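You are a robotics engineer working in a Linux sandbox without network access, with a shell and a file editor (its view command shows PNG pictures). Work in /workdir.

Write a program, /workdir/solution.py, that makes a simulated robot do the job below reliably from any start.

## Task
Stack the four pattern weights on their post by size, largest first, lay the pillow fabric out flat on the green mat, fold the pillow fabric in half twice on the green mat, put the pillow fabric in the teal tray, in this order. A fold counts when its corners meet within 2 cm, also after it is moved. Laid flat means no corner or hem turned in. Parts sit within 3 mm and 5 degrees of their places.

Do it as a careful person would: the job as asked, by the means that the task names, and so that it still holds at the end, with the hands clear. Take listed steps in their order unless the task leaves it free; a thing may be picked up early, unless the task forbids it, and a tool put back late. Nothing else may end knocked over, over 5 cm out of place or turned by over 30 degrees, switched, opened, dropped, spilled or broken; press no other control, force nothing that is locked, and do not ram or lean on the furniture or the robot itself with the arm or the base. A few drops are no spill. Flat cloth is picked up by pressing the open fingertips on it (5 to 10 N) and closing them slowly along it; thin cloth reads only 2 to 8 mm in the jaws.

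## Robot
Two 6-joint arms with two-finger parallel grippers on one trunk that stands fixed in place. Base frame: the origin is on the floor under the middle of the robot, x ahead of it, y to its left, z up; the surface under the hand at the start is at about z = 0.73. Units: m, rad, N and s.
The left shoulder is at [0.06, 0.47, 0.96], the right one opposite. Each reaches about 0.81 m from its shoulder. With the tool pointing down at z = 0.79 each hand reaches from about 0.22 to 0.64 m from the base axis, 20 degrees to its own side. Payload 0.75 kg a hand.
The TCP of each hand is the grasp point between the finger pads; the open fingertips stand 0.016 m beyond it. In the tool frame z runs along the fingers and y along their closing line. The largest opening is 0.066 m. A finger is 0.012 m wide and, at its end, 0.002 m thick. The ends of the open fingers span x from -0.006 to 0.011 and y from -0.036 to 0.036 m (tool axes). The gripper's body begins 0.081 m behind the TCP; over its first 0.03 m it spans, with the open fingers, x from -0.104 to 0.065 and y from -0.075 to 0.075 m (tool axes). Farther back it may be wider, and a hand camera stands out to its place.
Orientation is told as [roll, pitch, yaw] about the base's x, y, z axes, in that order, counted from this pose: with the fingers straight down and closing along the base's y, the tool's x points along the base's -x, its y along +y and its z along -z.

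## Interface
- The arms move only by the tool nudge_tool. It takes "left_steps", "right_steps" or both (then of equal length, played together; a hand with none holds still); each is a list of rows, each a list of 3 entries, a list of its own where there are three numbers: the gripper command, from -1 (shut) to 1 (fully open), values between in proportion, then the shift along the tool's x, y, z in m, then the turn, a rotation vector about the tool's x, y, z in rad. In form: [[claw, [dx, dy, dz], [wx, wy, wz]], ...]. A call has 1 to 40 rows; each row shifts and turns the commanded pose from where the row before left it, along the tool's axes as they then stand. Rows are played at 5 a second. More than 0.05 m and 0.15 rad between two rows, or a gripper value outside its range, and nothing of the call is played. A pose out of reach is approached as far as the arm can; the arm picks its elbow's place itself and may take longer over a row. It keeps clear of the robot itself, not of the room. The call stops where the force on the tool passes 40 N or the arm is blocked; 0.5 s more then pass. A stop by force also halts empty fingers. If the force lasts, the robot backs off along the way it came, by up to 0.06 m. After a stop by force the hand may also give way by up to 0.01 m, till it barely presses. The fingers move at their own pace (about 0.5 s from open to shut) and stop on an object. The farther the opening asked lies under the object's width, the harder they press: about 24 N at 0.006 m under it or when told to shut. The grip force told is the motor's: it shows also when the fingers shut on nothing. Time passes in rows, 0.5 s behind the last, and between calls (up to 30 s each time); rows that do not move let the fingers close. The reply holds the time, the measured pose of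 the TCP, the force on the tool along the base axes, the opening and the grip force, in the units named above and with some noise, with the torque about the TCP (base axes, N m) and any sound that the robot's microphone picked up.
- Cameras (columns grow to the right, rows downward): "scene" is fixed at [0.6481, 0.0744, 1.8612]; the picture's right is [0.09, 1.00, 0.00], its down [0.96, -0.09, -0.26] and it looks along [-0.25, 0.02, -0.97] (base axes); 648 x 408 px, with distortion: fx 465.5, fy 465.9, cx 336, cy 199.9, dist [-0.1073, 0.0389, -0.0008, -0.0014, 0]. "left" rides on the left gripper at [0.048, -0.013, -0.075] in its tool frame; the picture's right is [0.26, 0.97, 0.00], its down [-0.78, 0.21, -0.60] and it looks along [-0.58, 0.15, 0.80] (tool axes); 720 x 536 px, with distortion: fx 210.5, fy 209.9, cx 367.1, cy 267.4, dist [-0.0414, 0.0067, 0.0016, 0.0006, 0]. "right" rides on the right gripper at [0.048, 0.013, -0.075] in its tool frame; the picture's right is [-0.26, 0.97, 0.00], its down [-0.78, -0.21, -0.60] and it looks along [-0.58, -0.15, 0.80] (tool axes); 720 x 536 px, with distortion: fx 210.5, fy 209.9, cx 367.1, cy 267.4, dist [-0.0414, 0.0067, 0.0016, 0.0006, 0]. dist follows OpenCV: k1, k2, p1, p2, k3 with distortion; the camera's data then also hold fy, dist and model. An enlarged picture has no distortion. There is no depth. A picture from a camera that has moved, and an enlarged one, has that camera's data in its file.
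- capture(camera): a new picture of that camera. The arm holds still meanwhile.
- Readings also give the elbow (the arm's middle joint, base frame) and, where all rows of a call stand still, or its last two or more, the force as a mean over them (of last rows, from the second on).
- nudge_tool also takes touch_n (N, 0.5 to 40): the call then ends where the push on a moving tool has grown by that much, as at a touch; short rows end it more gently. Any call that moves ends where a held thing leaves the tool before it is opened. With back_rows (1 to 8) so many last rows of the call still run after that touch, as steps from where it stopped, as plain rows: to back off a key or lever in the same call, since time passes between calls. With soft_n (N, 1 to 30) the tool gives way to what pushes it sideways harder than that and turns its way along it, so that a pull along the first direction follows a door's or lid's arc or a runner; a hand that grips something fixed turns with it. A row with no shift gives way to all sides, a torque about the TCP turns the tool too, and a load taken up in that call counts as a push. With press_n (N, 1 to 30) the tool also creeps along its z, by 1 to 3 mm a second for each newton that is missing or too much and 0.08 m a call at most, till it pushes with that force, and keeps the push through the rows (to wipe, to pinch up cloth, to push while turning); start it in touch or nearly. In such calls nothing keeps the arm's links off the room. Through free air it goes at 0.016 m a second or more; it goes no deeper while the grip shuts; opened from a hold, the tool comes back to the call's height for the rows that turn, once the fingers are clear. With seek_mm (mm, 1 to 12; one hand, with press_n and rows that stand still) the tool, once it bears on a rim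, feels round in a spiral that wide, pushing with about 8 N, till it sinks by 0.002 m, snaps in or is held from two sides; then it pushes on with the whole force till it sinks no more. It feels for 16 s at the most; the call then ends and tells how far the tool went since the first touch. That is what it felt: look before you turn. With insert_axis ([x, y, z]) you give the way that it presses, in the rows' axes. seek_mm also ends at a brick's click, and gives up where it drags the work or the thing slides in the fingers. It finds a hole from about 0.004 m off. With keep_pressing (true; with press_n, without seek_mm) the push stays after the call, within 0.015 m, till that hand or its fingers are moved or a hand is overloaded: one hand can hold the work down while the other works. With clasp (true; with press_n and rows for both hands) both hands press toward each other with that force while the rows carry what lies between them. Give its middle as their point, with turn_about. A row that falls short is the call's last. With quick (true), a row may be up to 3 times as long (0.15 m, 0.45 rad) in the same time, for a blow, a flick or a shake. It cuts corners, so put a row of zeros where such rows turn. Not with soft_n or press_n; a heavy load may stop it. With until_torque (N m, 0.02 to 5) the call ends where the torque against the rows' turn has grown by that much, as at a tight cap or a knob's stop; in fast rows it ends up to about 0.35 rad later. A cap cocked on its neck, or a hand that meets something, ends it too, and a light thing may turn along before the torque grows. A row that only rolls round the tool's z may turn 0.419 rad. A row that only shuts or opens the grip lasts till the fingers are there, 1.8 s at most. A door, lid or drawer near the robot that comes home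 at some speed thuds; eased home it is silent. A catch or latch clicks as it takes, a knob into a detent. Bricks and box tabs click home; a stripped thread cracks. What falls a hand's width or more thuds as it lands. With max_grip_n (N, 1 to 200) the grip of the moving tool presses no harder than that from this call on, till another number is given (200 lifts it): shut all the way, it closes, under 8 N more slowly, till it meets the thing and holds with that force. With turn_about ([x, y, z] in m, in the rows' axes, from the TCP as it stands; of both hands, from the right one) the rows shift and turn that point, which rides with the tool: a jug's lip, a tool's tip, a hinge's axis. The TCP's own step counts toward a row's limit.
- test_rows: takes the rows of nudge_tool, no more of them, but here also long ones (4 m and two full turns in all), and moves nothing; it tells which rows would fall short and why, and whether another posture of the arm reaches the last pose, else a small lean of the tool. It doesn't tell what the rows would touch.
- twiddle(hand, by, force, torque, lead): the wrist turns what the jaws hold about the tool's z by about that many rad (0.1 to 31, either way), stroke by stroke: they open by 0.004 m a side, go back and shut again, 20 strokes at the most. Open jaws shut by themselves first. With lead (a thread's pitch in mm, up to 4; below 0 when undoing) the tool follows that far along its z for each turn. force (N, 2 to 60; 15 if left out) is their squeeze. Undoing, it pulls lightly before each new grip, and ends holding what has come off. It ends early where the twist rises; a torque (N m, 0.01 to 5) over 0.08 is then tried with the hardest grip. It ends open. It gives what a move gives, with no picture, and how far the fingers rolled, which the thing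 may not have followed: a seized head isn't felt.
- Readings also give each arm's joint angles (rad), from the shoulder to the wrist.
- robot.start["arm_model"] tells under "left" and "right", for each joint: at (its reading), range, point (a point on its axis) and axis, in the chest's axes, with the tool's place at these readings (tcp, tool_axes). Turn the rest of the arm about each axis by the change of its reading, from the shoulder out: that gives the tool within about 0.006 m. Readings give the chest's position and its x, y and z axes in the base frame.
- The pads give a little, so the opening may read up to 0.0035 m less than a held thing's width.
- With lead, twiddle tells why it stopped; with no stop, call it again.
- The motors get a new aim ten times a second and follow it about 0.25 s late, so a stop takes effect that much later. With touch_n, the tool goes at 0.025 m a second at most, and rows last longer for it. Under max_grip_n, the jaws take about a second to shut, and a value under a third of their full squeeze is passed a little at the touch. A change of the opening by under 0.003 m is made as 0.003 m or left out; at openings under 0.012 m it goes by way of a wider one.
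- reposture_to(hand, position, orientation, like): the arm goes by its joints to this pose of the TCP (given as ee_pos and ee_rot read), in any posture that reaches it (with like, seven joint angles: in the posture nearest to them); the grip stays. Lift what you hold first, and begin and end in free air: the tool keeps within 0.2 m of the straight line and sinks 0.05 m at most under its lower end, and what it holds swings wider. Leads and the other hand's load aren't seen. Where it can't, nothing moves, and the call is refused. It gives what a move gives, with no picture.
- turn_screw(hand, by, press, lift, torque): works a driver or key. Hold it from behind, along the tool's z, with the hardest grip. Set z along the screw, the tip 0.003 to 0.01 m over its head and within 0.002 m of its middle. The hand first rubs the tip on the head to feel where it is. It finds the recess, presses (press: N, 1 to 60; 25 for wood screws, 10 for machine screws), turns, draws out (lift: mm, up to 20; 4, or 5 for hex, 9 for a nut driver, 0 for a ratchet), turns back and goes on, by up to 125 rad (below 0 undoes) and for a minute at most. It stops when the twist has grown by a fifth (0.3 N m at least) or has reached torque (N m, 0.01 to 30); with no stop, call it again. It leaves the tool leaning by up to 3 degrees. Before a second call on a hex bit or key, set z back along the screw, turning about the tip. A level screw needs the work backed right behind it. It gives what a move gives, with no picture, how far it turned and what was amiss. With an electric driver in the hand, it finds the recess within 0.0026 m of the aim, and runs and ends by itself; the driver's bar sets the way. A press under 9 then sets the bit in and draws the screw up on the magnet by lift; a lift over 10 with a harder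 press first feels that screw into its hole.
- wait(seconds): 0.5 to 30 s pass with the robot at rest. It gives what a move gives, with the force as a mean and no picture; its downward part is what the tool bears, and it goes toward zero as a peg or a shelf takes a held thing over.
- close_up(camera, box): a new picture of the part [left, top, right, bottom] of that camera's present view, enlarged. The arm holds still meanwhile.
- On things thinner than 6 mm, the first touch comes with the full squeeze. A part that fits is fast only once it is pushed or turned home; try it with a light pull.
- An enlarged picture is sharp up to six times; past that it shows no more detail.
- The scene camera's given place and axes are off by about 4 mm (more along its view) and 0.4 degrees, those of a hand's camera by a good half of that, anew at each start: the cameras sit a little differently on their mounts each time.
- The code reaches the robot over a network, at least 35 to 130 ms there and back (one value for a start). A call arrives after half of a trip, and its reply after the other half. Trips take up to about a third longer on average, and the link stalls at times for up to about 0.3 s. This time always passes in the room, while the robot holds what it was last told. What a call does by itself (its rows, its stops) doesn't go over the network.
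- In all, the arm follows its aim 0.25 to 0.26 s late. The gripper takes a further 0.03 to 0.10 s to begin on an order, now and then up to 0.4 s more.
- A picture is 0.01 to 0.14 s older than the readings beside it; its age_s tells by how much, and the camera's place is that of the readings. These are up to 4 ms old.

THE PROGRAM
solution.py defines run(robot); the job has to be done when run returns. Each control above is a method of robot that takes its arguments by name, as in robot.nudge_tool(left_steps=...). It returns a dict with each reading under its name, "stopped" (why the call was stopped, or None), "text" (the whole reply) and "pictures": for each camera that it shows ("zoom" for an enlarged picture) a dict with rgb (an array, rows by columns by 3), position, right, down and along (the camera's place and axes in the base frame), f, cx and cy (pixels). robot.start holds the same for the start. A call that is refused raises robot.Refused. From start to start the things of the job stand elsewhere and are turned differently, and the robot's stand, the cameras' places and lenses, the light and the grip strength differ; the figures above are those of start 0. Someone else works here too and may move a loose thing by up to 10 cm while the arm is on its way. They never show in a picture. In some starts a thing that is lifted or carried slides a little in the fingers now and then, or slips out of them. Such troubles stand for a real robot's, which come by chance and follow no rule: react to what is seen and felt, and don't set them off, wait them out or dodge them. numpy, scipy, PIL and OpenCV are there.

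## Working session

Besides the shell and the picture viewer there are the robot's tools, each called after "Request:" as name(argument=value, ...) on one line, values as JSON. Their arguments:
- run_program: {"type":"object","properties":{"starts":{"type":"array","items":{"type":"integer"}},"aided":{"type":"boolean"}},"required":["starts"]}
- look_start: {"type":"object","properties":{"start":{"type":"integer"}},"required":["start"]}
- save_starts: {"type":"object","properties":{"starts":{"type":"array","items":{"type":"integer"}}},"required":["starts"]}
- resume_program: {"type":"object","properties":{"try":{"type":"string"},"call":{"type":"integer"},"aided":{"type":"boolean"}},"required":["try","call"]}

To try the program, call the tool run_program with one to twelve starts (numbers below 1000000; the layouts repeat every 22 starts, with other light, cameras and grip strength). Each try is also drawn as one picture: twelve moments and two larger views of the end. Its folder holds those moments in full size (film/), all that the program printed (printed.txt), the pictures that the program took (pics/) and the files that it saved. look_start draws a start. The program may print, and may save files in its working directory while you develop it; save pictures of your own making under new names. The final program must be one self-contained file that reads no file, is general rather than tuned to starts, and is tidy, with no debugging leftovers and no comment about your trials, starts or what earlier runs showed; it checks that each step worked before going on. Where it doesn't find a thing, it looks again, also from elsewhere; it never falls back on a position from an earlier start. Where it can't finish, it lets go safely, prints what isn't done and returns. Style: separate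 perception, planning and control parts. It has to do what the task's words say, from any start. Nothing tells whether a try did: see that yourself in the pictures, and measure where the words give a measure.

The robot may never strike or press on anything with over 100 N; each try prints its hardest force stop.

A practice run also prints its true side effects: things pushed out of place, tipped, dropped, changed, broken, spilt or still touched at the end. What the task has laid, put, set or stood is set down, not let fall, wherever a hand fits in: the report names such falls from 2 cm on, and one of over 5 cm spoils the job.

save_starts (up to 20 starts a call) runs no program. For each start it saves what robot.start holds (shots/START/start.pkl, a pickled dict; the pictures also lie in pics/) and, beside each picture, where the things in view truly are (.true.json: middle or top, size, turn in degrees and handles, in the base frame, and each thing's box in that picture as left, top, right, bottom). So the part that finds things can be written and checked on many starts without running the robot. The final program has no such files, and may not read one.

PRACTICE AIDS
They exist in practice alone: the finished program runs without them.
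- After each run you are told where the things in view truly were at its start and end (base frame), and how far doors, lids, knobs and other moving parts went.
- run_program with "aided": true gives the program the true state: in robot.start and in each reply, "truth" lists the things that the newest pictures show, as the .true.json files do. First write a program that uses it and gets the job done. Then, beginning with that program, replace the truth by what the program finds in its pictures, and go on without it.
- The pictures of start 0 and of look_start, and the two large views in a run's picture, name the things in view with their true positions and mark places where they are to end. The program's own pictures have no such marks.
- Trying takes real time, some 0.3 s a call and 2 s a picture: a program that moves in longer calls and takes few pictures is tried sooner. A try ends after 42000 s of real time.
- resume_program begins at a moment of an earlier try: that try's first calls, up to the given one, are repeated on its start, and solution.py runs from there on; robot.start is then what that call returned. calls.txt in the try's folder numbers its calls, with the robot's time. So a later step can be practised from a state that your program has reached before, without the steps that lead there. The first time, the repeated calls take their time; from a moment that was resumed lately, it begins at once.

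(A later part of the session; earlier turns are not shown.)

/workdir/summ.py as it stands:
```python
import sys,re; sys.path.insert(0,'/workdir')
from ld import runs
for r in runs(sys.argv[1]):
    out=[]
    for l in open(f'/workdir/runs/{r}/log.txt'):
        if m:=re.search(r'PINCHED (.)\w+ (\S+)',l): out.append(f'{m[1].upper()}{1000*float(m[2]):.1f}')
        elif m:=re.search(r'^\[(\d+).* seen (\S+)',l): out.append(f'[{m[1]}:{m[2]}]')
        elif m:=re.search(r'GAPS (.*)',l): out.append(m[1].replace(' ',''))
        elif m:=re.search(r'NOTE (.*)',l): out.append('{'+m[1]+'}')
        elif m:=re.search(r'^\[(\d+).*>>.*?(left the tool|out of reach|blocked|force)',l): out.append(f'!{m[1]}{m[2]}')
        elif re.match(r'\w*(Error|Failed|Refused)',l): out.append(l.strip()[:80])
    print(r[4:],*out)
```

Request:
run_program(starts=[0,1,2,3,4,5,7,8,10,13,16,18], aided=true)

```text
start 0: the program ran to its end; ended at 236 s after 188 calls; force stops 0; side effects: none; picture: runs/031_start0/film.png
truly, at the start (base frame, m): weight post middle [0.554, -0.252, 0.772], turned 93.0 degrees; large pattern weight middle [0.424, -0.294, 0.744], turned -69.0 degrees; medium pattern weight middle [0.313, -0.263, 0.744], turned -69.0 degrees; small pattern weight middle [0.332, -0.328, 0.744], turned -79.0 degrees; tiny pattern weight middle [0.396, -0.222, 0.744], turned -69.0 degrees; pillow fabric middle [0.685, 0.479, 0.753], its own corners [[0.739, 0.59, 0.745], [0.573, 0.54, 0.739], [0.615, 0.371, 0.739], [0.809, 0.431, 0.747]], 27% lying open; green mat top [0.475, 0.075, 0.73], turned 90.0 degrees; fabric tray top [0.39, 0.48, 0.734], turned -93.0 degrees; pattern weight tray middle [0.369, -0.283, 0.736], turned -69.0 degrees; teal tray middle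 [0.39, 0.48, 0.75], turned -93.0 degrees
truly, at the end (base frame, m): weight post middle [0.554, -0.252, 0.772], turned 93.0 degrees; large pattern weight middle [0.424, -0.294, 0.744], turned -69.0 degrees; medium pattern weight middle [0.313, -0.263, 0.744], turned -69.0 degrees; small pattern weight middle [0.332, -0.328, 0.744], turned -79.0 degrees; tiny pattern weight middle [0.396, -0.222, 0.744], turned -69.0 degrees; pillow fabric middle [0.49, 0.022, 0.737], its own corners [[0.437, 0.052, 0.753], [0.405, 0.101, 0.732], [0.403, 0.127, 0.731], [0.456, 0.035, 0.735]], 27% lying open; green mat top [0.475, 0.075, 0.73], turned 90.0 degrees; fabric tray top [0.39, 0.48, 0.734], turned -93.0 degrees; pattern weight tray middle [0.369, -0.283, 0.736], turned -69.0 degrees; teal tray middle [0.39, 0.48, 0.75], turned -93.0 degrees

start 1: the program ran to its end; ended at 293 s after 219 calls; force stops 0; side effects: none; picture: runs/031_start1/film.png
truly, at the start (base frame, m): weight post middle [0.565, -0.33, 0.772], turned -36.0 degrees; large pattern weight middle [0.407, -0.416, 0.744], turned -94.0 degrees; medium pattern weight middle [0.318, -0.342, 0.744], turned -94.0 degrees; small pattern weight middle [0.332, -0.428, 0.744], turned -92.0 degrees; tiny pattern weight middle [0.412, -0.339, 0.744], turned -94.0 degrees; pillow fabric middle [0.647, 0.384, 0.753], its own corners [[0.761, 0.43, 0.745], [0.605, 0.505, 0.739], [0.523, 0.352, 0.739], [0.706, 0.266, 0.747]], 28% lying open; green mat top [0.475, -0.025, 0.73], turned 90.0 degrees; fabric tray top [0.37, 0.328, 0.734], turned -85.0 degrees; pattern weight tray middle [0.362, -0.383, 0.736], turned -94.0 degrees; teal tray middle [0.37, 0.328, 0.75], turned -85.0 degrees
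truly, at the end (base frame, m): weight post middle [0.565, -0.33, 0.772], turned -36.0 degrees; large pattern weight middle [0.407, -0.416, 0.744], turned -94.0 degrees; medium pattern weight middle [0.318, -0.342, 0.744], turned -94.0 degrees; small pattern weight middle [0.332, -0.428, 0.744], turned -92.0 degrees; tiny pattern weight middle [0.412, -0.339, 0.744], turned -94.0 degrees; pillow fabric middle [0.459, -0.049, 0.731], its own corners [[0.282, 0.164, 0.731], [0.317, -0.27, 0.732], [0.624, -0.259, 0.731], [0.581, 0.166, 0.751]], 100% lying open; green mat top [0.475, -0.025, 0.73], turned 90.0 degrees; fabric tray top [0.37, 0.328, 0.734], turned -85.0 degrees; teal tray middle [0.37, 0.328, 0.75], turned -85.0 degrees; pattern weight tray middle [0.362, -0.383, 0.736], turned -94.0 degrees

start 2: the program ran to its end; ended at 312 s after 227 calls; force stops 0; side effects: pillow fabric is still touched; picture: runs/031_start2/film.png
truly, at the start (base frame, m): weight post middle [0.533, -0.404, 0.772], turned 109.0 degrees; large pattern weight middle [0.398, -0.451, 0.744], turned -98.0 degrees; medium pattern weight middle [0.315, -0.371, 0.744], turned -98.0 degrees; small pattern weight middle [0.305, -0.449, 0.744], turned -98.0 degrees; tiny pattern weight middle [0.409, -0.375, 0.744], turned -98.0 degrees; pillow fabric middle [0.696, 0.342, 0.753], its own corners [[0.748, 0.454, 0.745], [0.583, 0.402, 0.739], [0.628, 0.234, 0.739], [0.82, 0.296, 0.747]], 27% lying open; green mat top [0.475, -0.025, 0.73], turned 90.0 degrees; fabric tray top [0.383, 0.321, 0.734], turned -81.0 degrees; pattern weight tray middle [0.356, -0.415, 0.736], turned -98.0 degrees; teal tray middle [0.383, 0.321, 0.75], turned -81.0 degrees
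truly, at the end (base frame, m): weight post middle [0.533, -0.404, 0.772], turned 109.0 degrees; large pattern weight middle [0.398, -0.451, 0.744], turned -98.0 degrees; medium pattern weight middle [0.315, -0.371, 0.744], turned -98.0 degrees; small pattern weight middle [0.305, -0.449, 0.744], turned -98.0 degrees; pillow fabric middle [0.58, -0.015, 0.747], its own corners [[0.391, -0.163, 0.734], [0.573, 0.227, 0.731], [0.576, 0.122, 0.731], [0.612, -0.253, 0.83]], 57% lying open; green mat top [0.475, -0.025, 0.73], turned 90.0 degrees; fabric tray top [0.383, 0.321, 0.734], turned -81.0 degrees; pattern weight tray middle [0.356, -0.415, 0.736], turned -98.0 degrees; teal tray middle [0.383, 0.321, 0.75], turned -81.0 degrees

start 3: the program ran to its end; ended at 311 s after 240 calls; force stops 0; side effects: none; picture: runs/031_start3/film.png
truly, at the start (base frame, m): weight post middle [0.569, -0.28, 0.772], turned -178.0 degrees; large pattern weight middle [0.437, -0.342, 0.744], turned -105.0 degrees; medium pattern weight middle [0.365, -0.253, 0.744], turned -105.0 degrees; small pattern weight middle [0.331, -0.317, 0.744], turned -63.0 degrees; tiny pattern weight middle [0.457, -0.268, 0.744], turned -105.0 degrees; pillow fabric middle [0.679, 0.483, 0.753], its own corners [[0.743, 0.588, 0.745], [0.573, 0.554, 0.739], [0.599, 0.382, 0.739], [0.798, 0.424, 0.747]], 28% lying open; green mat top [0.475, 0.075, 0.73], turned 90.0 degrees; fabric tray top [0.384, 0.413, 0.734], turned -91.0 degrees; teal tray middle [0.384, 0.413, 0.75], turned -91.0 degrees; pattern weight tray middle [0.399, -0.301, 0.736], turned -105.0 degrees; remnant basket middle [0.681, 0.48, 0.76], turned -80.0 degrees
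truly, at the end (base frame, m): weight post middle [0.569, -0.28, 0.772], turned -178.0 degrees; large pattern weight middle [0.437, -0.342, 0.744], turned -105.0 degrees; medium pattern weight middle [0.365, -0.253, 0.744], turned -105.0 degrees; small pattern weight middle [0.331, -0.317, 0.744], turned -63.0 degrees; tiny pattern weight middle [0.457, -0.268, 0.744], turned -105.0 degrees; pillow fabric middle [0.409, 0.314, 0.743], its own corners [[0.327, 0.519, 0.737], [0.357, 0.188, 0.733], [0.358, 0.194, 0.732], [0.371, 0.425, 0.741]], 40% lying open; green mat top [0.475, 0.075, 0.73], turned 90.0 degrees; fabric tray top [0.384, 0.413, 0.734], turned -91.0 degrees; pattern weight tray middle [0.399, -0.301, 0.736], turned -105.0 degrees; teal tray middle [0.384, 0.413, 0.75], turned -91.0 degrees

start 4: the program ran to its end; ended at 464 s after 364 calls; force stops 0; side effects: none; picture: runs/031_start4/film.png
truly, at the start (base frame, m): weight post middle [0.562, -0.352, 0.772], turned 2.0 degrees; large pattern weight middle [0.422, -0.427, 0.744], turned 68.0 degrees; medium pattern weight middle [0.327, -0.363, 0.744], turned -77.0 degrees; small pattern weight middle [0.344, -0.439, 0.744], turned -77.0 degrees; tiny pattern weight middle [0.415, -0.334, 0.744], turned -77.0 degrees; pillow fabric middle [0.63, 0.399, 0.753], its own corners [[0.716, 0.488, 0.745], [0.543, 0.493, 0.739], [0.53, 0.319, 0.739], [0.733, 0.315, 0.747]], 27% lying open; green mat top [0.475, -0.025, 0.73], turned 90.0 degrees; fabric tray top [0.368, 0.356, 0.734], turned -88.0 degrees; teal tray middle [0.368, 0.356, 0.75], turned -88.0 degrees; pattern weight tray middle [0.38, -0.39, 0.736], turned -77.0 degrees
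truly, at the end (base frame, m): weight post middle [0.562, -0.352, 0.772], turned 2.0 degrees; large pattern weight middle [0.422, -0.427, 0.744], turned 68.0 degrees; medium pattern weight middle [0.327, -0.363, 0.744], turned -77.0 degrees; small pattern weight middle [0.344, -0.439, 0.744], turned -77.0 degrees; tiny pattern weight middle [0.415, -0.334, 0.744], turned -77.0 degrees; pillow fabric middle [0.382, 0.341, 0.747], its own corners [[0.378, 0.452, 0.734], [0.36, 0.449, 0.738], [0.298, 0.448, 0.739], [0.282, 0.297, 0.749]], 25% lying open; green mat top [0.475, -0.025, 0.73], turned 90.0 degrees; fabric tray top [0.368, 0.356, 0.734], turned -88.0 degrees; teal tray middle [0.368, 0.356, 0.75], turned -88.0 degrees; pattern weight tray middle [0.38, -0.39, 0.736], turned -77.0 degrees

start 5: the program ran to its end; ended at 229 s after 182 calls; force stops 0; side effects: none; picture: runs/031_start5/film.png
truly, at the start (base frame, m): weight post middle [0.574, -0.277, 0.772], turned -60.0 degrees; large pattern weight middle [0.427, -0.377, 0.744], turned -82.0 degrees; medium pattern weight middle [0.344, -0.328, 0.744], turned -149.0 degrees; small pattern weight middle [0.337, -0.4, 0.744], turned -82.0 degrees; tiny pattern weight middle [0.419, -0.289, 0.744], turned 31.0 degrees; pillow fabric middle [0.681, 0.433, 0.753], its own corners [[0.752, 0.534, 0.745], [0.58, 0.512, 0.739], [0.595, 0.338, 0.739], [0.795, 0.366, 0.747]], 27% lying open; green mat top [0.475, 0.025, 0.73], turned 90.0 degrees; fabric tray top [0.385, 0.411, 0.734], turned -86.0 degrees; pattern weight tray middle [0.377, -0.354, 0.736], turned -82.0 degrees
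truly, at the end (base frame, m): weight post middle [0.574, -0.277, 0.772], turned -60.0 degrees; large pattern weight middle [0.427, -0.377, 0.744], turned -82.0 degrees; medium pattern weight middle [0.344, -0.328, 0.744], turned -149.0 degrees; small pattern weight middle [0.337, -0.4, 0.744], turned -82.0 degrees; tiny pattern weight middle [0.419, -0.289, 0.744], turned 31.0 degrees; pillow fabric middle [0.422, 0.284, 0.747], its own corners [[0.324, 0.496, 0.741], [0.381, 0.211, 0.731], [0.371, 0.207, 0.731], [0.296, 0.305, 0.742]], 38% lying open; green mat top [0.475, 0.025, 0.73], turned 90.0 degrees; fabric tray top [0.385, 0.411, 0.734], turned -86.0 degrees; pattern weight tray middle [0.377, -0.354, 0.736], turned -82.0 degrees; teal tray middle [0.385, 0.411, 0.75], turned -86.0 degrees

start 7: the program ran to its end; ended at 272 s after 207 calls; force stops 0; side effects: none; picture: runs/031_start7/film.png
truly, at the start (base frame, m): weight post middle [0.573, -0.366, 0.772], turned 131.0 degrees; large pattern weight middle [0.403, -0.447, 0.744], turned -94.0 degrees; medium pattern weight middle [0.324, -0.37, 0.744], turned 111.0 degrees; small pattern weight middle [0.325, -0.443, 0.744], turned 1.0 degrees; tiny pattern weight middle [0.408, -0.371, 0.744], turned -94.0 degrees; pillow fabric middle [0.65, 0.318, 0.753], its own corners [[0.746, 0.395, 0.745], [0.574, 0.422, 0.739], [0.54, 0.251, 0.739], [0.741, 0.222, 0.747]], 27% lying open; green mat top [0.475, -0.025, 0.73], turned 90.0 degrees; fabric tray top [0.394, 0.366, 0.734], turned -94.0 degrees; pattern weight tray middle [0.358, -0.414, 0.736], turned -94.0 degrees; teal tray middle [0.394, 0.366, 0.75], turned -94.0 degrees; remnant basket middle [0.65, 0.315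, 0.76], turned -100.0 degrees
truly, at the end (base frame, m): weight post middle [0.573, -0.366, 0.772], turned 131.0 degrees; large pattern weight middle [0.403, -0.447, 0.744], turned -94.0 degrees; medium pattern weight middle [0.324, -0.37, 0.744], turned 111.0 degrees; small pattern weight middle [0.325, -0.443, 0.744], turned 1.0 degrees; tiny pattern weight middle [0.408, -0.371, 0.744], turned -94.0 degrees; pillow fabric middle [0.394, 0.349, 0.744], its own corners [[0.337, 0.466, 0.74], [0.347, 0.46, 0.735], [0.328, 0.279, 0.743], [0.37, 0.392, 0.759]], 24% lying open; green mat top [0.475, -0.025, 0.73], turned 90.0 degrees; fabric tray top [0.394, 0.366, 0.734], turned -94.0 degrees; pattern weight tray middle [0.358, -0.414, 0.736], turned -94.0 degrees; teal tray middle [0.394, 0.366, 0.75], turned -94.0 degrees

start 8: the program ran to its end; ended at 339 s after 256 calls; force stops 0; side effects: pillow fabric is still touched; picture: runs/031_start8/film.png
truly, at the start (base frame, m): weight post middle [0.56, -0.364, 0.772], turned -36.0 degrees; large pattern weight middle [0.422, -0.431, 0.744], turned -90.0 degrees; medium pattern weight middle [0.329, -0.364, 0.744], turned -90.0 degrees; small pattern weight middle [0.329, -0.442, 0.744], turned -90.0 degrees; tiny pattern weight middle [0.407, -0.353, 0.744], turned -172.0 degrees; pillow fabric middle [0.647, 0.311, 0.753], its own corners [[0.718, 0.412, 0.745], [0.546, 0.39, 0.739], [0.56, 0.217, 0.739], [0.761, 0.244, 0.747]], 28% lying open; green mat top [0.475, -0.025, 0.73], turned 90.0 degrees; fabric tray top [0.398, 0.363, 0.734], turned -87.0 degrees; pattern weight tray middle [0.375, -0.401, 0.736], turned -90.0 degrees
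truly, at the end (base frame, m): weight post middle [0.56, -0.364, 0.772], turned -36.0 degrees; large pattern weight middle [0.422, -0.431, 0.744], turned -90.0 degrees; medium pattern weight middle [0.329, -0.364, 0.744], turned -90.0 degrees; small pattern weight middle [0.329, -0.442, 0.744], turned -90.0 degrees; tiny pattern weight middle [0.407, -0.353, 0.744], turned -172.0 degrees; pillow fabric middle [0.337, -0.086, 0.743], its own corners [[0.329, -0.222, 0.735], [0.296, 0.068, 0.745], [0.447, 0.061, 0.731], [0.399, -0.222, 0.733]], 31% lying open; green mat top [0.475, -0.025, 0.73], turned 90.0 degrees; fabric tray top [0.398, 0.363, 0.734], turned -87.0 degrees; pattern weight tray middle [0.375, -0.401, 0.736], turned -90.0 degrees; teal tray middle [0.398, 0.363, 0.75], turned -87.0 degrees

start 10: the program ran to its end; ended at 239 s after 197 calls; force stops 0; side effects: none; picture: runs/031_start10/film.png
truly, at the start (base frame, m): weight post middle [0.583, -0.274, 0.772], turned 79.0 degrees; large pattern weight middle [0.467, -0.388, 0.744], turned -84.0 degrees; medium pattern weight middle [0.367, -0.329, 0.744], turned -84.0 degrees; small pattern weight middle [0.375, -0.407, 0.744], turned -84.0 degrees; tiny pattern weight middle [0.477, -0.314, 0.744], turned 145.0 degrees; pillow fabric middle [0.664, 0.413, 0.753], its own corners [[0.736, 0.513, 0.745], [0.564, 0.493, 0.739], [0.577, 0.319, 0.739], [0.778, 0.345, 0.747]], 27% lying open; green mat top [0.525, 0.025, 0.73], turned 90.0 degrees; fabric tray top [0.407, 0.382, 0.734], turned -88.0 degrees; teal tray middle [0.407, 0.382, 0.75], turned -88.0 degrees; pattern weight tray middle [0.417, -0.363, 0.736], turned -84.0 degrees
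truly, at the end (base frame, m): weight post middle [0.583, -0.274, 0.772], turned 79.0 degrees; large pattern weight middle [0.467, -0.388, 0.744], turned -84.0 degrees; medium pattern weight middle [0.367, -0.329, 0.744], turned -84.0 degrees; small pattern weight middle [0.375, -0.407, 0.744], turned -84.0 degrees; tiny pattern weight middle [0.477, -0.314, 0.744], turned 145.0 degrees; pillow fabric middle [0.5, -0.003, 0.737], its own corners [[0.443, 0.082, 0.779], [0.407, 0.081, 0.732], [0.402, 0.117, 0.74], [0.565, -0.096, 0.748]], 30% lying open; green mat top [0.525, 0.025, 0.73], turned 90.0 degrees; fabric tray top [0.407, 0.382, 0.734], turned -88.0 degrees; teal tray middle [0.407, 0.382, 0.75], turned -88.0 degrees; pattern weight tray middle [0.417, -0.363, 0.736], turned -84.0 degrees

start 13: the program ran to its end; ended at 376 s after 268 calls; force stops 0; side effects: none; picture: runs/031_start13/film.png
truly, at the start (base frame, m): weight post middle [0.573, -0.384, 0.772], turned 38.0 degrees; large pattern weight middle [0.407, -0.437, 0.744], turned -86.0 degrees; medium pattern weight middle [0.309, -0.376, 0.744], turned -86.0 degrees; small pattern weight middle [0.315, -0.454, 0.744], turned -86.0 degrees; tiny pattern weight middle [0.401, -0.36, 0.744], turned -86.0 degrees; pillow fabric middle [0.607, 0.377, 0.753], its own corners [[0.681, 0.475, 0.745], [0.509, 0.459, 0.739], [0.518, 0.285, 0.739], [0.719, 0.306, 0.747]], 27% lying open; green mat top [0.475, -0.025, 0.73], turned 90.0 degrees; fabric tray top [0.357, 0.369, 0.734], turned -91.0 degrees; teal tray middle [0.357, 0.369, 0.75], turned -91.0 degrees; pattern weight tray middle [0.358, -0.41, 0.736], turned -86.0 degrees
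truly, at the end (base frame, m): weight post middle [0.627, -0.377, 0.772], turned 39.0 degrees; large pattern weight middle [0.407, -0.437, 0.744], turned -86.0 degrees; medium pattern weight middle [0.309, -0.376, 0.744], turned -86.0 degrees; small pattern weight middle [0.315, -0.454, 0.744], turned -86.0 degrees; tiny pattern weight middle [0.401, -0.36, 0.744], turned -86.0 degrees; pillow fabric middle [0.429, 0.01, 0.745], its own corners [[0.417, -0.198, 0.731], [0.365, 0.098, 0.73], [0.409, 0.086, 0.732], [0.41, -0.044, 0.73]], 32% lying open; green mat top [0.475, -0.025, 0.73], turned 90.0 degrees; fabric tray top [0.357, 0.369, 0.734], turned -91.0 degrees; pattern weight tray middle [0.358, -0.41, 0.736], turned -86.0 degrees; teal tray middle [0.357, 0.369, 0.75], turned -91.0 degrees

start 16: the program ran to its end; ended at 298 s after 218 calls; force stops 0; side effects: none; picture: runs/031_start16/film.png
truly, at the start (base frame, m): weight post middle [0.544, -0.306, 0.772], turned 114.0 degrees; large pattern weight middle [0.413, -0.442, 0.744], turned -95.0 degrees; medium pattern weight middle [0.327, -0.365, 0.744], turned -95.0 degrees; small pattern weight middle [0.32, -0.443, 0.744], turned -95.0 degrees; tiny pattern weight middle [0.398, -0.353, 0.744], turned 51.0 degrees; pillow fabric middle [0.684, 0.364, 0.753], its own corners [[0.747, 0.47, 0.745], [0.577, 0.434, 0.739], [0.606, 0.262, 0.739], [0.804, 0.306, 0.747]], 27% lying open; green mat top [0.475, -0.025, 0.73], turned 90.0 degrees; fabric tray top [0.37, 0.356, 0.734], turned -90.0 degrees; teal tray middle [0.37, 0.356, 0.75], turned -90.0 degrees; pattern weight tray middle [0.369, -0.407, 0.736], turned -95.0 degrees
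truly, at the end (base frame, m): weight post middle [0.544, -0.306, 0.772], turned 114.0 degrees; large pattern weight middle [0.413, -0.442, 0.744], turned -95.0 degrees; medium pattern weight middle [0.327, -0.365, 0.744], turned -95.0 degrees; small pattern weight middle [0.32, -0.443, 0.744], turned -95.0 degrees; tiny pattern weight middle [0.398, -0.353, 0.744], turned 51.0 degrees; pillow fabric middle [0.471, -0.016, 0.731], its own corners [[0.331, -0.254, 0.733], [0.312, 0.163, 0.73], [0.593, 0.214, 0.731], [0.641, -0.212, 0.731]], 98% lying open; green mat top [0.475, -0.025, 0.73], turned 90.0 degrees; fabric tray top [0.37, 0.356, 0.734], turned -90.0 degrees; teal tray middle [0.37, 0.356, 0.75], turned -90.0 degrees; pattern weight tray middle [0.369, -0.407, 0.736], turned -95.0 degrees

start 18: the program ran to its end; ended at 262 s after 210 calls; force stops 0; side effects: none; picture: runs/031_start18/film.png
truly, at the start (base frame, m): weight post middle [0.583, -0.378, 0.772], turned -35.0 degrees; large pattern weight middle [0.452, -0.415, 0.744], turned -93.0 degrees; medium pattern weight middle [0.366, -0.35, 0.744], turned 42.0 degrees; small pattern weight middle [0.359, -0.421, 0.744], turned -93.0 degrees; tiny pattern weight middle [0.456, -0.338, 0.744], turned -93.0 degrees; pillow fabric middle [0.634, 0.409, 0.753], its own corners [[0.729, 0.487, 0.745], [0.557, 0.511, 0.739], [0.525, 0.34, 0.739], [0.726, 0.314, 0.747]], 27% lying open; green mat top [0.475, -0.025, 0.73], turned 90.0 degrees; fabric tray top [0.378, 0.379, 0.734], turned -94.0 degrees; pattern weight tray middle [0.407, -0.383, 0.736], turned -93.0 degrees
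truly, at the end (base frame, m): weight post middle [0.583, -0.378, 0.772], turned -35.0 degrees; large pattern weight middle [0.452, -0.415, 0.744], turned -93.0 degrees; medium pattern weight middle [0.366, -0.35, 0.744], turned 42.0 degrees; small pattern weight middle [0.359, -0.421, 0.744], turned -93.0 degrees; tiny pattern weight middle [0.456, -0.338, 0.744], turned -93.0 degrees; pillow fabric middle [0.425, 0.245, 0.745], its own corners [[0.367, 0.404, 0.764], [0.395, 0.163, 0.731], [0.398, 0.172, 0.731], [0.357, 0.254, 0.735]], 40% lying open; green mat top [0.475, -0.025, 0.73], turned 90.0 degrees; fabric tray top [0.378, 0.379, 0.734], turned -94.0 degrees; teal tray middle [0.378, 0.379, 0.75], turned -94.0 degrees; pattern weight tray middle [0.407, -0.383, 0.736], turned -93.0 degrees
```

```bash
cd /workdir; python3 summ.py '031*' | sed -E 's/\{tip \[[-0-9,]*\]\[[-0-9,]*\]\} /t/g; s/left the tool//g'
```

```text
start0 [39:0.0309] [173,174,203,173,251,260] {xxxx 19 -263} L2.1 t{-18} R1.7 [71:0.0498] {l1:353 r0:19 c1:1} L2.3 [84:0.1232] {dis 0 c3:1 c2:2} [97:0.1316] [418,311,434,305,542,509] {oooo 20 28} {stretch 1 3} [111:0.1355] [434,311,437,308,540,529] {oooo 11 20} {FLAT 136} R2.1 L2.3 {low c3:3 c2:3 oo 429} {low c3:1 c2:3 oo 432} {mv[[1,2],[-3,3]]} {mv[[-6,22],[-6,-13]]} {P[[-8,-34,1],[-11,47,1]]} {mv[[-2,23],[-4,29]]} {S[[-4,-34,1],[5,-30,4]]} {mv[[-2,20],[-4,30]]} {S[[0,12,1],[5,-30,4]]} [149:0.0699] {mv[[-1,19],[-5,25]]} {F1[[2,-10,2],[3,-26,2]]} {ncc 0.92 [1,1]} {ncc 0.91 [-2,2]} R3.0 [158:0.0487] {right beyond 0.044 inset 0.082 swing 0.01} {up[[-25,12,174],[2,-27,2]]} {mv[[0,7],[0,6]]} {down[109,[2,-26,2],[63,-89,5],[37,-70,29]]} !162out of reach {open[109,[2,-26,2],[61,-91,5],[32,-71,28]]} [170:0.0353] {mv[[-3,-12],[-4,-12]]} {F2[109,[3,-27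,2],[62,-90,5],[40,-78,23]]} {ncc 0.64 [-3,25]} L2.7 {hang[106,[2,-26,2],[53,-92,5],[34,-75,23]]} {down[106,[2,-26,2],[53,-92,5],[34,-75,23]]} {open[106,[2,-26,2],[53,-92,5],[34,-75,23]]} [188:0.0354] {END[106,[2,-26,2],[53,-92,5],[34,-75,23]]} {ncc 0.63 [-1,25]}
start1 [39:0.0374] [173,173,202,172,250,259] {xxxx 18 -271} L3.4 t{-86} t{-23} R2.0 [80:0.0424] {l0:429 r1:35 c0:16} L2.0 [93:0.0972] {dis 87 c2:3 c3:3} [106:0.1179] [426,294,405,246,514,475] {ooxx 29 -7} {relay -1} !111 R2.4 L2.4 [129:0.1266] {dis 30 c2:3 c3:3} [143:0.1335] [435,300,427,293,539,506] {ooxo 5 16} {relay -1} R2.0 L2.4 !159 [166:0.1285] {dis 30 c2:3 c3:2} [181:0.1348] [431,305,426,299,542,506] {ooxo 8 17} {relay -1} !187 R2.0 L2.4 [204:0.1286] {dis 30 c2:3 c3:2} [219:0.1359] [435,307,427,299,543,510] {ooxo 8 12} {FAILED time}
start2 [39:0.0354] [173,173,201,173,250,259] {xxxx 15 -234} L3.1 t{-29} R1.7 [71:0.0563] {no corner l1:380 r0:22} t{-88} t{-83} {tip [22,357,427,224]None} {MISHAP no corner of the fabric hangs free} [110:0.0421] [314,116,143,220,362,113] {xxxx 21 33} L2.4 t{-80} t{75} t{-32} R1.4 [160:0.0477] {l2:435 r0:30 c2:82} L2.0 [172:0.0798] {dis 116 c3:2 c1:51} t{89} t{90} t{-86} t{49} R1.7 [227:0.0717] {no corner l1:491 r3:24} {FAILED time}
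start3 [39:0.0334] [173,173,203,172,251,259] {xxxx 16 -270} L2.0 t{-29} R2.0 [71:0.0562] {l1:348 r0:19 c1:3} !77 L2.2 [87:0.1177] {dis 60 c3:3 c2:20} [100:0.1302] [430,242,430,302,510,506] {ooxo 8 22} {stretch 1 3} [115:0.13] [430,255,432,305,498,528] {ooxo 8 24} {relay -1} R2.2 L2.5 [135:0.123] {dis 60 c3:2 c2:13} [148:0.1341] [434,281,435,309,525,525] {ooxo 9 13} {stretch 1 3} [163:0.1354] [435,305,439,310,539,530] {oooo 11 10} {FLAT 213} R2.2 L2.5 {low c3:4 c2:2 oo 434} {low c3:2 c2:2 oo 433} {mv[[2,2],[-11,1]]} {mv[[-1,12],[-6,-16]]} {P[[0,-45,1],[-21,45,1]]} {mv[[2,12],[-4,11]]} {S[[3,-45,1],[2,19,10]]} {mv[[1,10],[-4,11]]} {S[[-2,4,1],[2,18,10]]} [201:0.0677] {mv[[1,11],[-5,11]]} {F1[[-3,2,2],[1,21,6]]} {ncc 0.97 [2,-1]} {ncc 0.86 [-6,-20]} R2.2 [210:0.0275] {right beyond 0.036 inset 0.079 swing -0.03} {up[[-27,-1,199],[0,20,5]]} !212 {mv[[4,13],[5,10]]} {down[95,[-1,-17,3],[2,-40,4],[50,-81,14]]} {open[91,[2,17,3],[43,-65,10],[6,-19,19]]} [223:0.036] {mv[[12,26],[14,23]]} {F2[101,[2,17,4],[12,33,5],[46,-63,7]]} {ncc 0.89 [-1,-1]} L3.2 {hang[[-41,45,289],[-2,-18,5]]} {down[[-1,-6,3],[-39,66,48]]} {open[[-1,-6,3],[44,-94,11]]} [240:0.0541] {END[[-1,-6,3],[44,-94,11]]} {ncc 0.9 [-4,-1]}
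start4 [39:0.0369] [173,174,203,173,251,260] {xxxx 21 -267} L2.2 t{-35} t{-13} R1.8 [80:0.0523] {l1:366 r0:19 c1:1} !87 L2.5 [97:0.1239] {dis 0 c3:1 c2:2} [112:0.1308] [422,310,435,290,537,509] {xooo 15 3} {stretch 1 3} [127:0.1367] [435,313,438,308,543,529] {oooo 10 -1} {FLAT 157} !132 R2.5 L2.2 {low c3:3 c2:4 oo 431} {low c3:2 c2:3 oo 434} {mv[[0,1],[-4,2]]} {mv[[-4,18],[-2,-16]]} {P[[3,-42,2],[-20,45,1]]} {mv[[0,20],[-3,24]]} {S[[8,-42,2],[-8,26,1]]} {mv[[-1,19],[-2,26]]} {S[[-2,-8,2],[-8,26,1]]} [169:0.0698] {mv[[-2,21],[-3,24]]} {F1[[-1,-11,3],[7,-25,2]]} {ncc 0.94 [1,1]} {ncc 0.86 [-3,3]} R2.2 !176 [179:0.0447] {right beyond 0.041 inset 0.083 swing 0.04} {up[[-10,71,196],[7,-25,2]]} {MISHAP the strip has not followed the hand} [191:0.0394] [394,92,198,208,395,227] {xxxx 5 42} L2.2 !200 t{83} t{83} t{45} t{29} R1.8 [253:0.0622] {l0:436 r1:36 c0:2} L2.9 [268:0.1123] {dis 0 c2:2 c3:3} [281:0.1348] [423,302,437,310,533,523] {oooo 11 -1} {FLAT 360} !286 R2.5 !300 L2.5 {low c2:2 c3:1 oo 434} {low c2:2 c3:3 oo 436} {mv[[-2,0],[0,0]]} {mv[[-2,6],[-5,1]]} {P[[1,-47,3],[-5,31,6]]} {mv[[0,8],[-19,58]]} {S[[-3,47,2],[-3,1,2]]} {mv[[-1,7],[-17,60]]} {S[[1,3,1],[-2,2,2]]} [326:0.0686] {mv[[-2,10],[-18,57]]} {F1[[-1,5,5],[2,-2,1]]} {ncc 0.95 [1,-1]} {ncc 0.98 [1,0]} R4.3 [335:0.0378] {right beyond 0.036 inset 0.079 swing 0.07} {up[[-8,-1,184],[1,-2,1]]} {mv[[3,13],[2,13]]} {down[84,[2,-2,1],[40,-71,23],[28,-57,37]]} {open[62,[2,-2,1],[7,-6,18],[23,-41,42]]} [345:0.0338] {mv[[8,19],[6,20]]} {F2[25,[3,-3,1],[5,-3,4],[10,-7,23]]} {ncc 0.94 [-6,1]} L2.5 {hang[194,[23,41,264],[24,37,276],[24,19,280]]} {down[183,[-20,-4,12],[-99,-154,18],[-81,-26,41]]} {open[183,[-18,-4,8],[-80,-5,11],[-96,-156,19]]} [364:0.0338] {END[182,[-18,-3,8],[-80,-4,9],[-96,-155,19]]} {ncc 0.93 [-1,2]}
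start5 [39:0.0353] [173,174,202,173,251,260] {xxxx 13 -257} L2.2 t{-26} R1.8 [71:0.0358] {l1:365 r0:22 c1:2} !77 L2.2 [87:0.12] {dis 0 c3:2 c2:3} [101:0.1336] [426,306,436,304,545,510] {oooo 11 12} {FLAT 128} R9.4 L2.2 !118 {low c3:2 c2:3 oo 433} {low c3:1 c2:2 oo 433} {mv[[3,9],[-22,7]]} {mv[[11,15],[-23,-1]]} {P[[14,-45,1],[30,-38,5]]} {mv[[13,15],[-27,16]]} {S[[16,-45,1],[-18,11,1]]} {mv[[13,8],[-26,11]]} {S[[20,-6,0],[-16,6,1]]} [141:0.0691] {mv[[8,8],[-25,5]]} {F1[[-10,-6,8],[12,-9,2]]} {ncc 0.9 [2,2]} {ncc 0.93 [-3,0]} R2.5 [150:0.0456] {right beyond 0.042 inset 0.081 swing -0.01} {up[[-7,-10,203],[12,-9,2]]} {mv[[0,5],[1,5]]} {down[55,[11,-9,2],[29,-39,20],[17,-47,24]]} {open[30,[10,-10,2],[21,-17,15],[14,-2,24]]} [160:0.0357] {mv[[7,15],[10,16]]} {F2[30,[9,-10,2],[20,-18,15],[13,0,22]]} {ncc 0.94 [7,-16]} !167 L1.8 {hang[[-39,73,251],[9,-10,2]]} {down[[-10,-4,1],[-27,-191,12]]} {open[[-10,-4,1],[-28,-191,12]]} [182:0.0498] {END[[-10,-4,1],[-28,-191,12]]} {ncc 0.91 [1,-2]}
start7 [39:0.0357] [174,174,203,173,251,260] {xxxx 15 -190} L2.3 t{-29} R0.0 t{-13} R1.7 [86:0.0502] {l1:362 r0:19 c1:3} L2.5 [98:0.1221] {dis 0 c3:2 c2:1} [112:0.128] [408,310,436,298,539,501] {xooo 20 23} {stretch 1 3} [127:0.1365] [431,311,440,310,542,527] {oooo 11 9} {FLAT 165} !133 R2.9 L2.5 {low c3:2 c2:2 oo 433} {low c3:3 c2:1 oo 437} {mv[[0,5],[-6,9]]} {mv[[3,27],[-15,-2]]} {P[[-3,-31,1],[14,-57,2]]} {mv[[4,27],[-13,24]]} {S[[-2,-32,2],[-10,26,1]]} {mv[[1,-10],[-19,-6]]} {S[[1,-15,1],[23,-5,2]]} [170:0.072] {mv[[1,-10],[-19,-7]]} {F1[[3,-12,1],[22,-6,2]]} {ncc 0.95 [1,-2]} {ncc 0.91 [-1,1]} R2.9 [179:0.0402] {right beyond 0.039 inset 0.081 swing -0.03} {up[[-33,27,190],[15,-15,3]]} {mv[[3,9],[4,8]]} {down[96,[14,-14,3],[9,-58,30],[41,-82,30]]} {open[96,[13,-15,3],[27,-90,22],[-4,-36,27]]}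 [189:0.0363] {mv[[10,15],[11,15]]} {F2[94,[14,-15,3],[-4,-27,23],[28,-85,31]]} {ncc 0.58 [33,3]} L2.7 {hang[[75,3,223],[20,1,278]]} {down[171,[44,106,27],[9,167,35],[29,168,36]]} {open[186,[-10,5,9],[-18,-181,13],[25,-68,28]]} [207:0.0331] {END[187,[-10,6,10],[-19,-181,13],[23,-68,29]]} {ncc 0.69 [1,3]}
start8 [39:0.036] [173,173,202,173,251,260] {xxxx 20 -181} L2.3 t{-49} t{-28} R1.6 [80:0.0544] {l1:375 r0:33 c1:110} L1.6 [94:0.0278] {dis 281 c1:79 c2:6} t{-87} t{-86} t{-62} t{77} t{-72} L1.6 [158:0.0669] {l2:90 r3:381 c3:3} R2.3 !170 [173:0.063] {dis 60 c0:3 c2:57} t{-85} t{56} t{86} t{89} t{-80} L1.6 [239:0.0349] {l1:38 r0:450 c0:16} R5.5 [253:0.0325] {dis 165 c3:27 c2:3} {FAILED time}
start10 [39:0.0337] [173,174,202,173,250,260] {xxxx 17 -239} L2.0 t{39} t{-35} t{25} R1.7 [89:0.0509] {l1:370 r0:29 c1:1} L2.3 [101:0.1147] {dis 0 c3:3 c2:4} [115:0.1315] [417,311,436,301,541,509] {oooo 17 15} {FLAT 136} R2.3 L2.5 {low c3:3 c2:2 oo 433} {low c3:3 c2:1 oo 434} {mv[[0,6],[-11,6]]} {mv[[2,18],[-18,-7]]} {P[[0,-34,1],[-29,53,1]]} {mv[[3,22],[-27,6]]} {S[[3,-33,1],[-17,25,1]]} {mv[[4,21],[-27,6]]} {S[[2,23,0],[-17,24,1]]} [154:0.068] {mv[[2,27],[-27,5]]} {F1[[5,-18,3],[14,-26,5]]} {ncc 0.83 [2,2]} {ncc 0.66 [-2,7]} !159 R2.3 [166:0.0483] {right beyond 0.046 inset 0.081 swing 0.05} {up[[-70,46,194],[13,-43,2]]} {mv[[-2,15],[2,11]]} {down[[40,-41,20],[158,-219,18]]} !170out of reach {open[[41,-35,22],[158,-220,18]]} [178:0.0398] {mv[[-5,-2],[0,-7]]} {F2[[49,-18,46],[164,-214,17]]} {ncc 0.64 [-7,38]} L2.0 {hang[[36,1,49],[163,-213,18]]} {down[[36,1,49],[163,-213,18]]} {open[[36,1,49],[163,-213,18]]} [197:0.0393] {END[[36,1,49],[163,-213,18]]} {ncc 0.65 [-40,39]}
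start13 [39:0.0364] [172,174,202,173,250,259] {xxxx 24 -249} L2.6 t{22} R1.4 [71:0.0496] {l1:379 r0:21 c1:135} !79 L2.0 [88:0.0662] {dis 268 c3:30 c2:145} t{80} t{79} t{-12} R1.8 [134:0.065] {no corner l1:492 r0:30} t{-37} t{-31} L1.8 [168:0.0385] {l2:19 r3:410 c3:2} !174 R2.5 [184:0.0718] {dis 60 c0:9 c2:28} t{89} t{67} t{72} t{77} t{51} L6.6 [248:0.0623] {l1:72 r0:375 c0:2} R3.0 [260:0.0709] {dis 112 c3:1 c2:114} {MISHAP the fabric shows no long hem}
start16 [39:0.0358] [173,174,202,173,251,260] {xxxx 14 -244} L3.1 t{-3} R1.6 [71:0.0471] {l1:377 r0:28 c1:2} L2.3 [83:0.1173] {dis 0 c3:2 c2:2} [96:0.1298] [393,296,431,304,534,484] {xoox 15 24} {relay 1} R2.2 L2.2 [120:0.1185] {dis 30 c0:3 c1:14} !122 [139:0.1336] [420,295,427,303,539,497] {ooox 7 9} {relay 1} R2.5 L2.4 [165:0.1172] {dis 30 c0:2 c1:15} [179:0.1308] [421,279,393,300,505,493] {ooxx 6 9} {relay -1} !184 R2.5 L2.3 [204:0.1212] {dis 0 c3:2 c2:2} [218:0.1339] [417,285,428,312,536,498] {ooox 11 20} {FAILED time}
start18 [39:0.0343] [173,173,202,173,251,259] {xxxx 15 -280} L2.2 t{-38} t{-38} t{1} R1.9 [89:0.042] {l1:376 r0:31 c1:1} L2.2 [103:0.1186] {dis 0 c3:1 c2:2} [117:0.1306] [407,314,436,304,535,509] {oooo 21 16} {stretch 0 3} [130:0.1357] [436,312,435,302,544,521] {oooo 8 15} {FLAT 158} R2.2 L1.9 {low c3:2 c2:3 oo 432} {low c3:2 c2:3 oo 434} {mv[[2,6],[-4,7]]} {mv[[2,18],[-6,-7]]} {P[[-1,-36,1],[11,-52,3]]} {mv[[4,18],[-6,24]]} {S[[1,-37,1],[-8,32,1]]} {mv[[4,17],[-6,24]]} {S[[-5,-2,3],[-9,31,1]]} [168:0.0705] {mv[[3,18],[-6,23]]} {F1[[-3,-4,2],[5,-31,2]]} {ncc 0.96 [1,-1]} {ncc 0.9 [-2,2]} !173 R2.2 [179:0.0269] {right beyond 0.038 inset 0.084 swing 0.04} {up[[-6,81,192],[5,-30,2]]} {mv[[-1,9],[2,7]]} {down[192,[2,192,1],[4,164,2],[52,105,4]]} {open[192,[9,192,1],[10,164,2],[55,104,4]]} [191:0.0418] {mv[[3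,17],[7,15]]} {F2[191,[6,191,1],[7,163,2],[49,108,18]]} {ncc 0.6 [-2,25]} L2.2 {hang[[25,-32,210],[-3,-25,2]]} {down[[3,9,1],[10,176,43]]} {open[[3,9,1],[7,168,43]]} [210:0.0551] {END[[3,9,1],[10,150,34]]} {ncc 0.42 [31,14]}
```

```bash
cd /workdir && R=0.15 python3 tmp/hv.py 031 7 0:155-179 5:147-170 18:175-200 4:332-354
```

```text
(no output)
```

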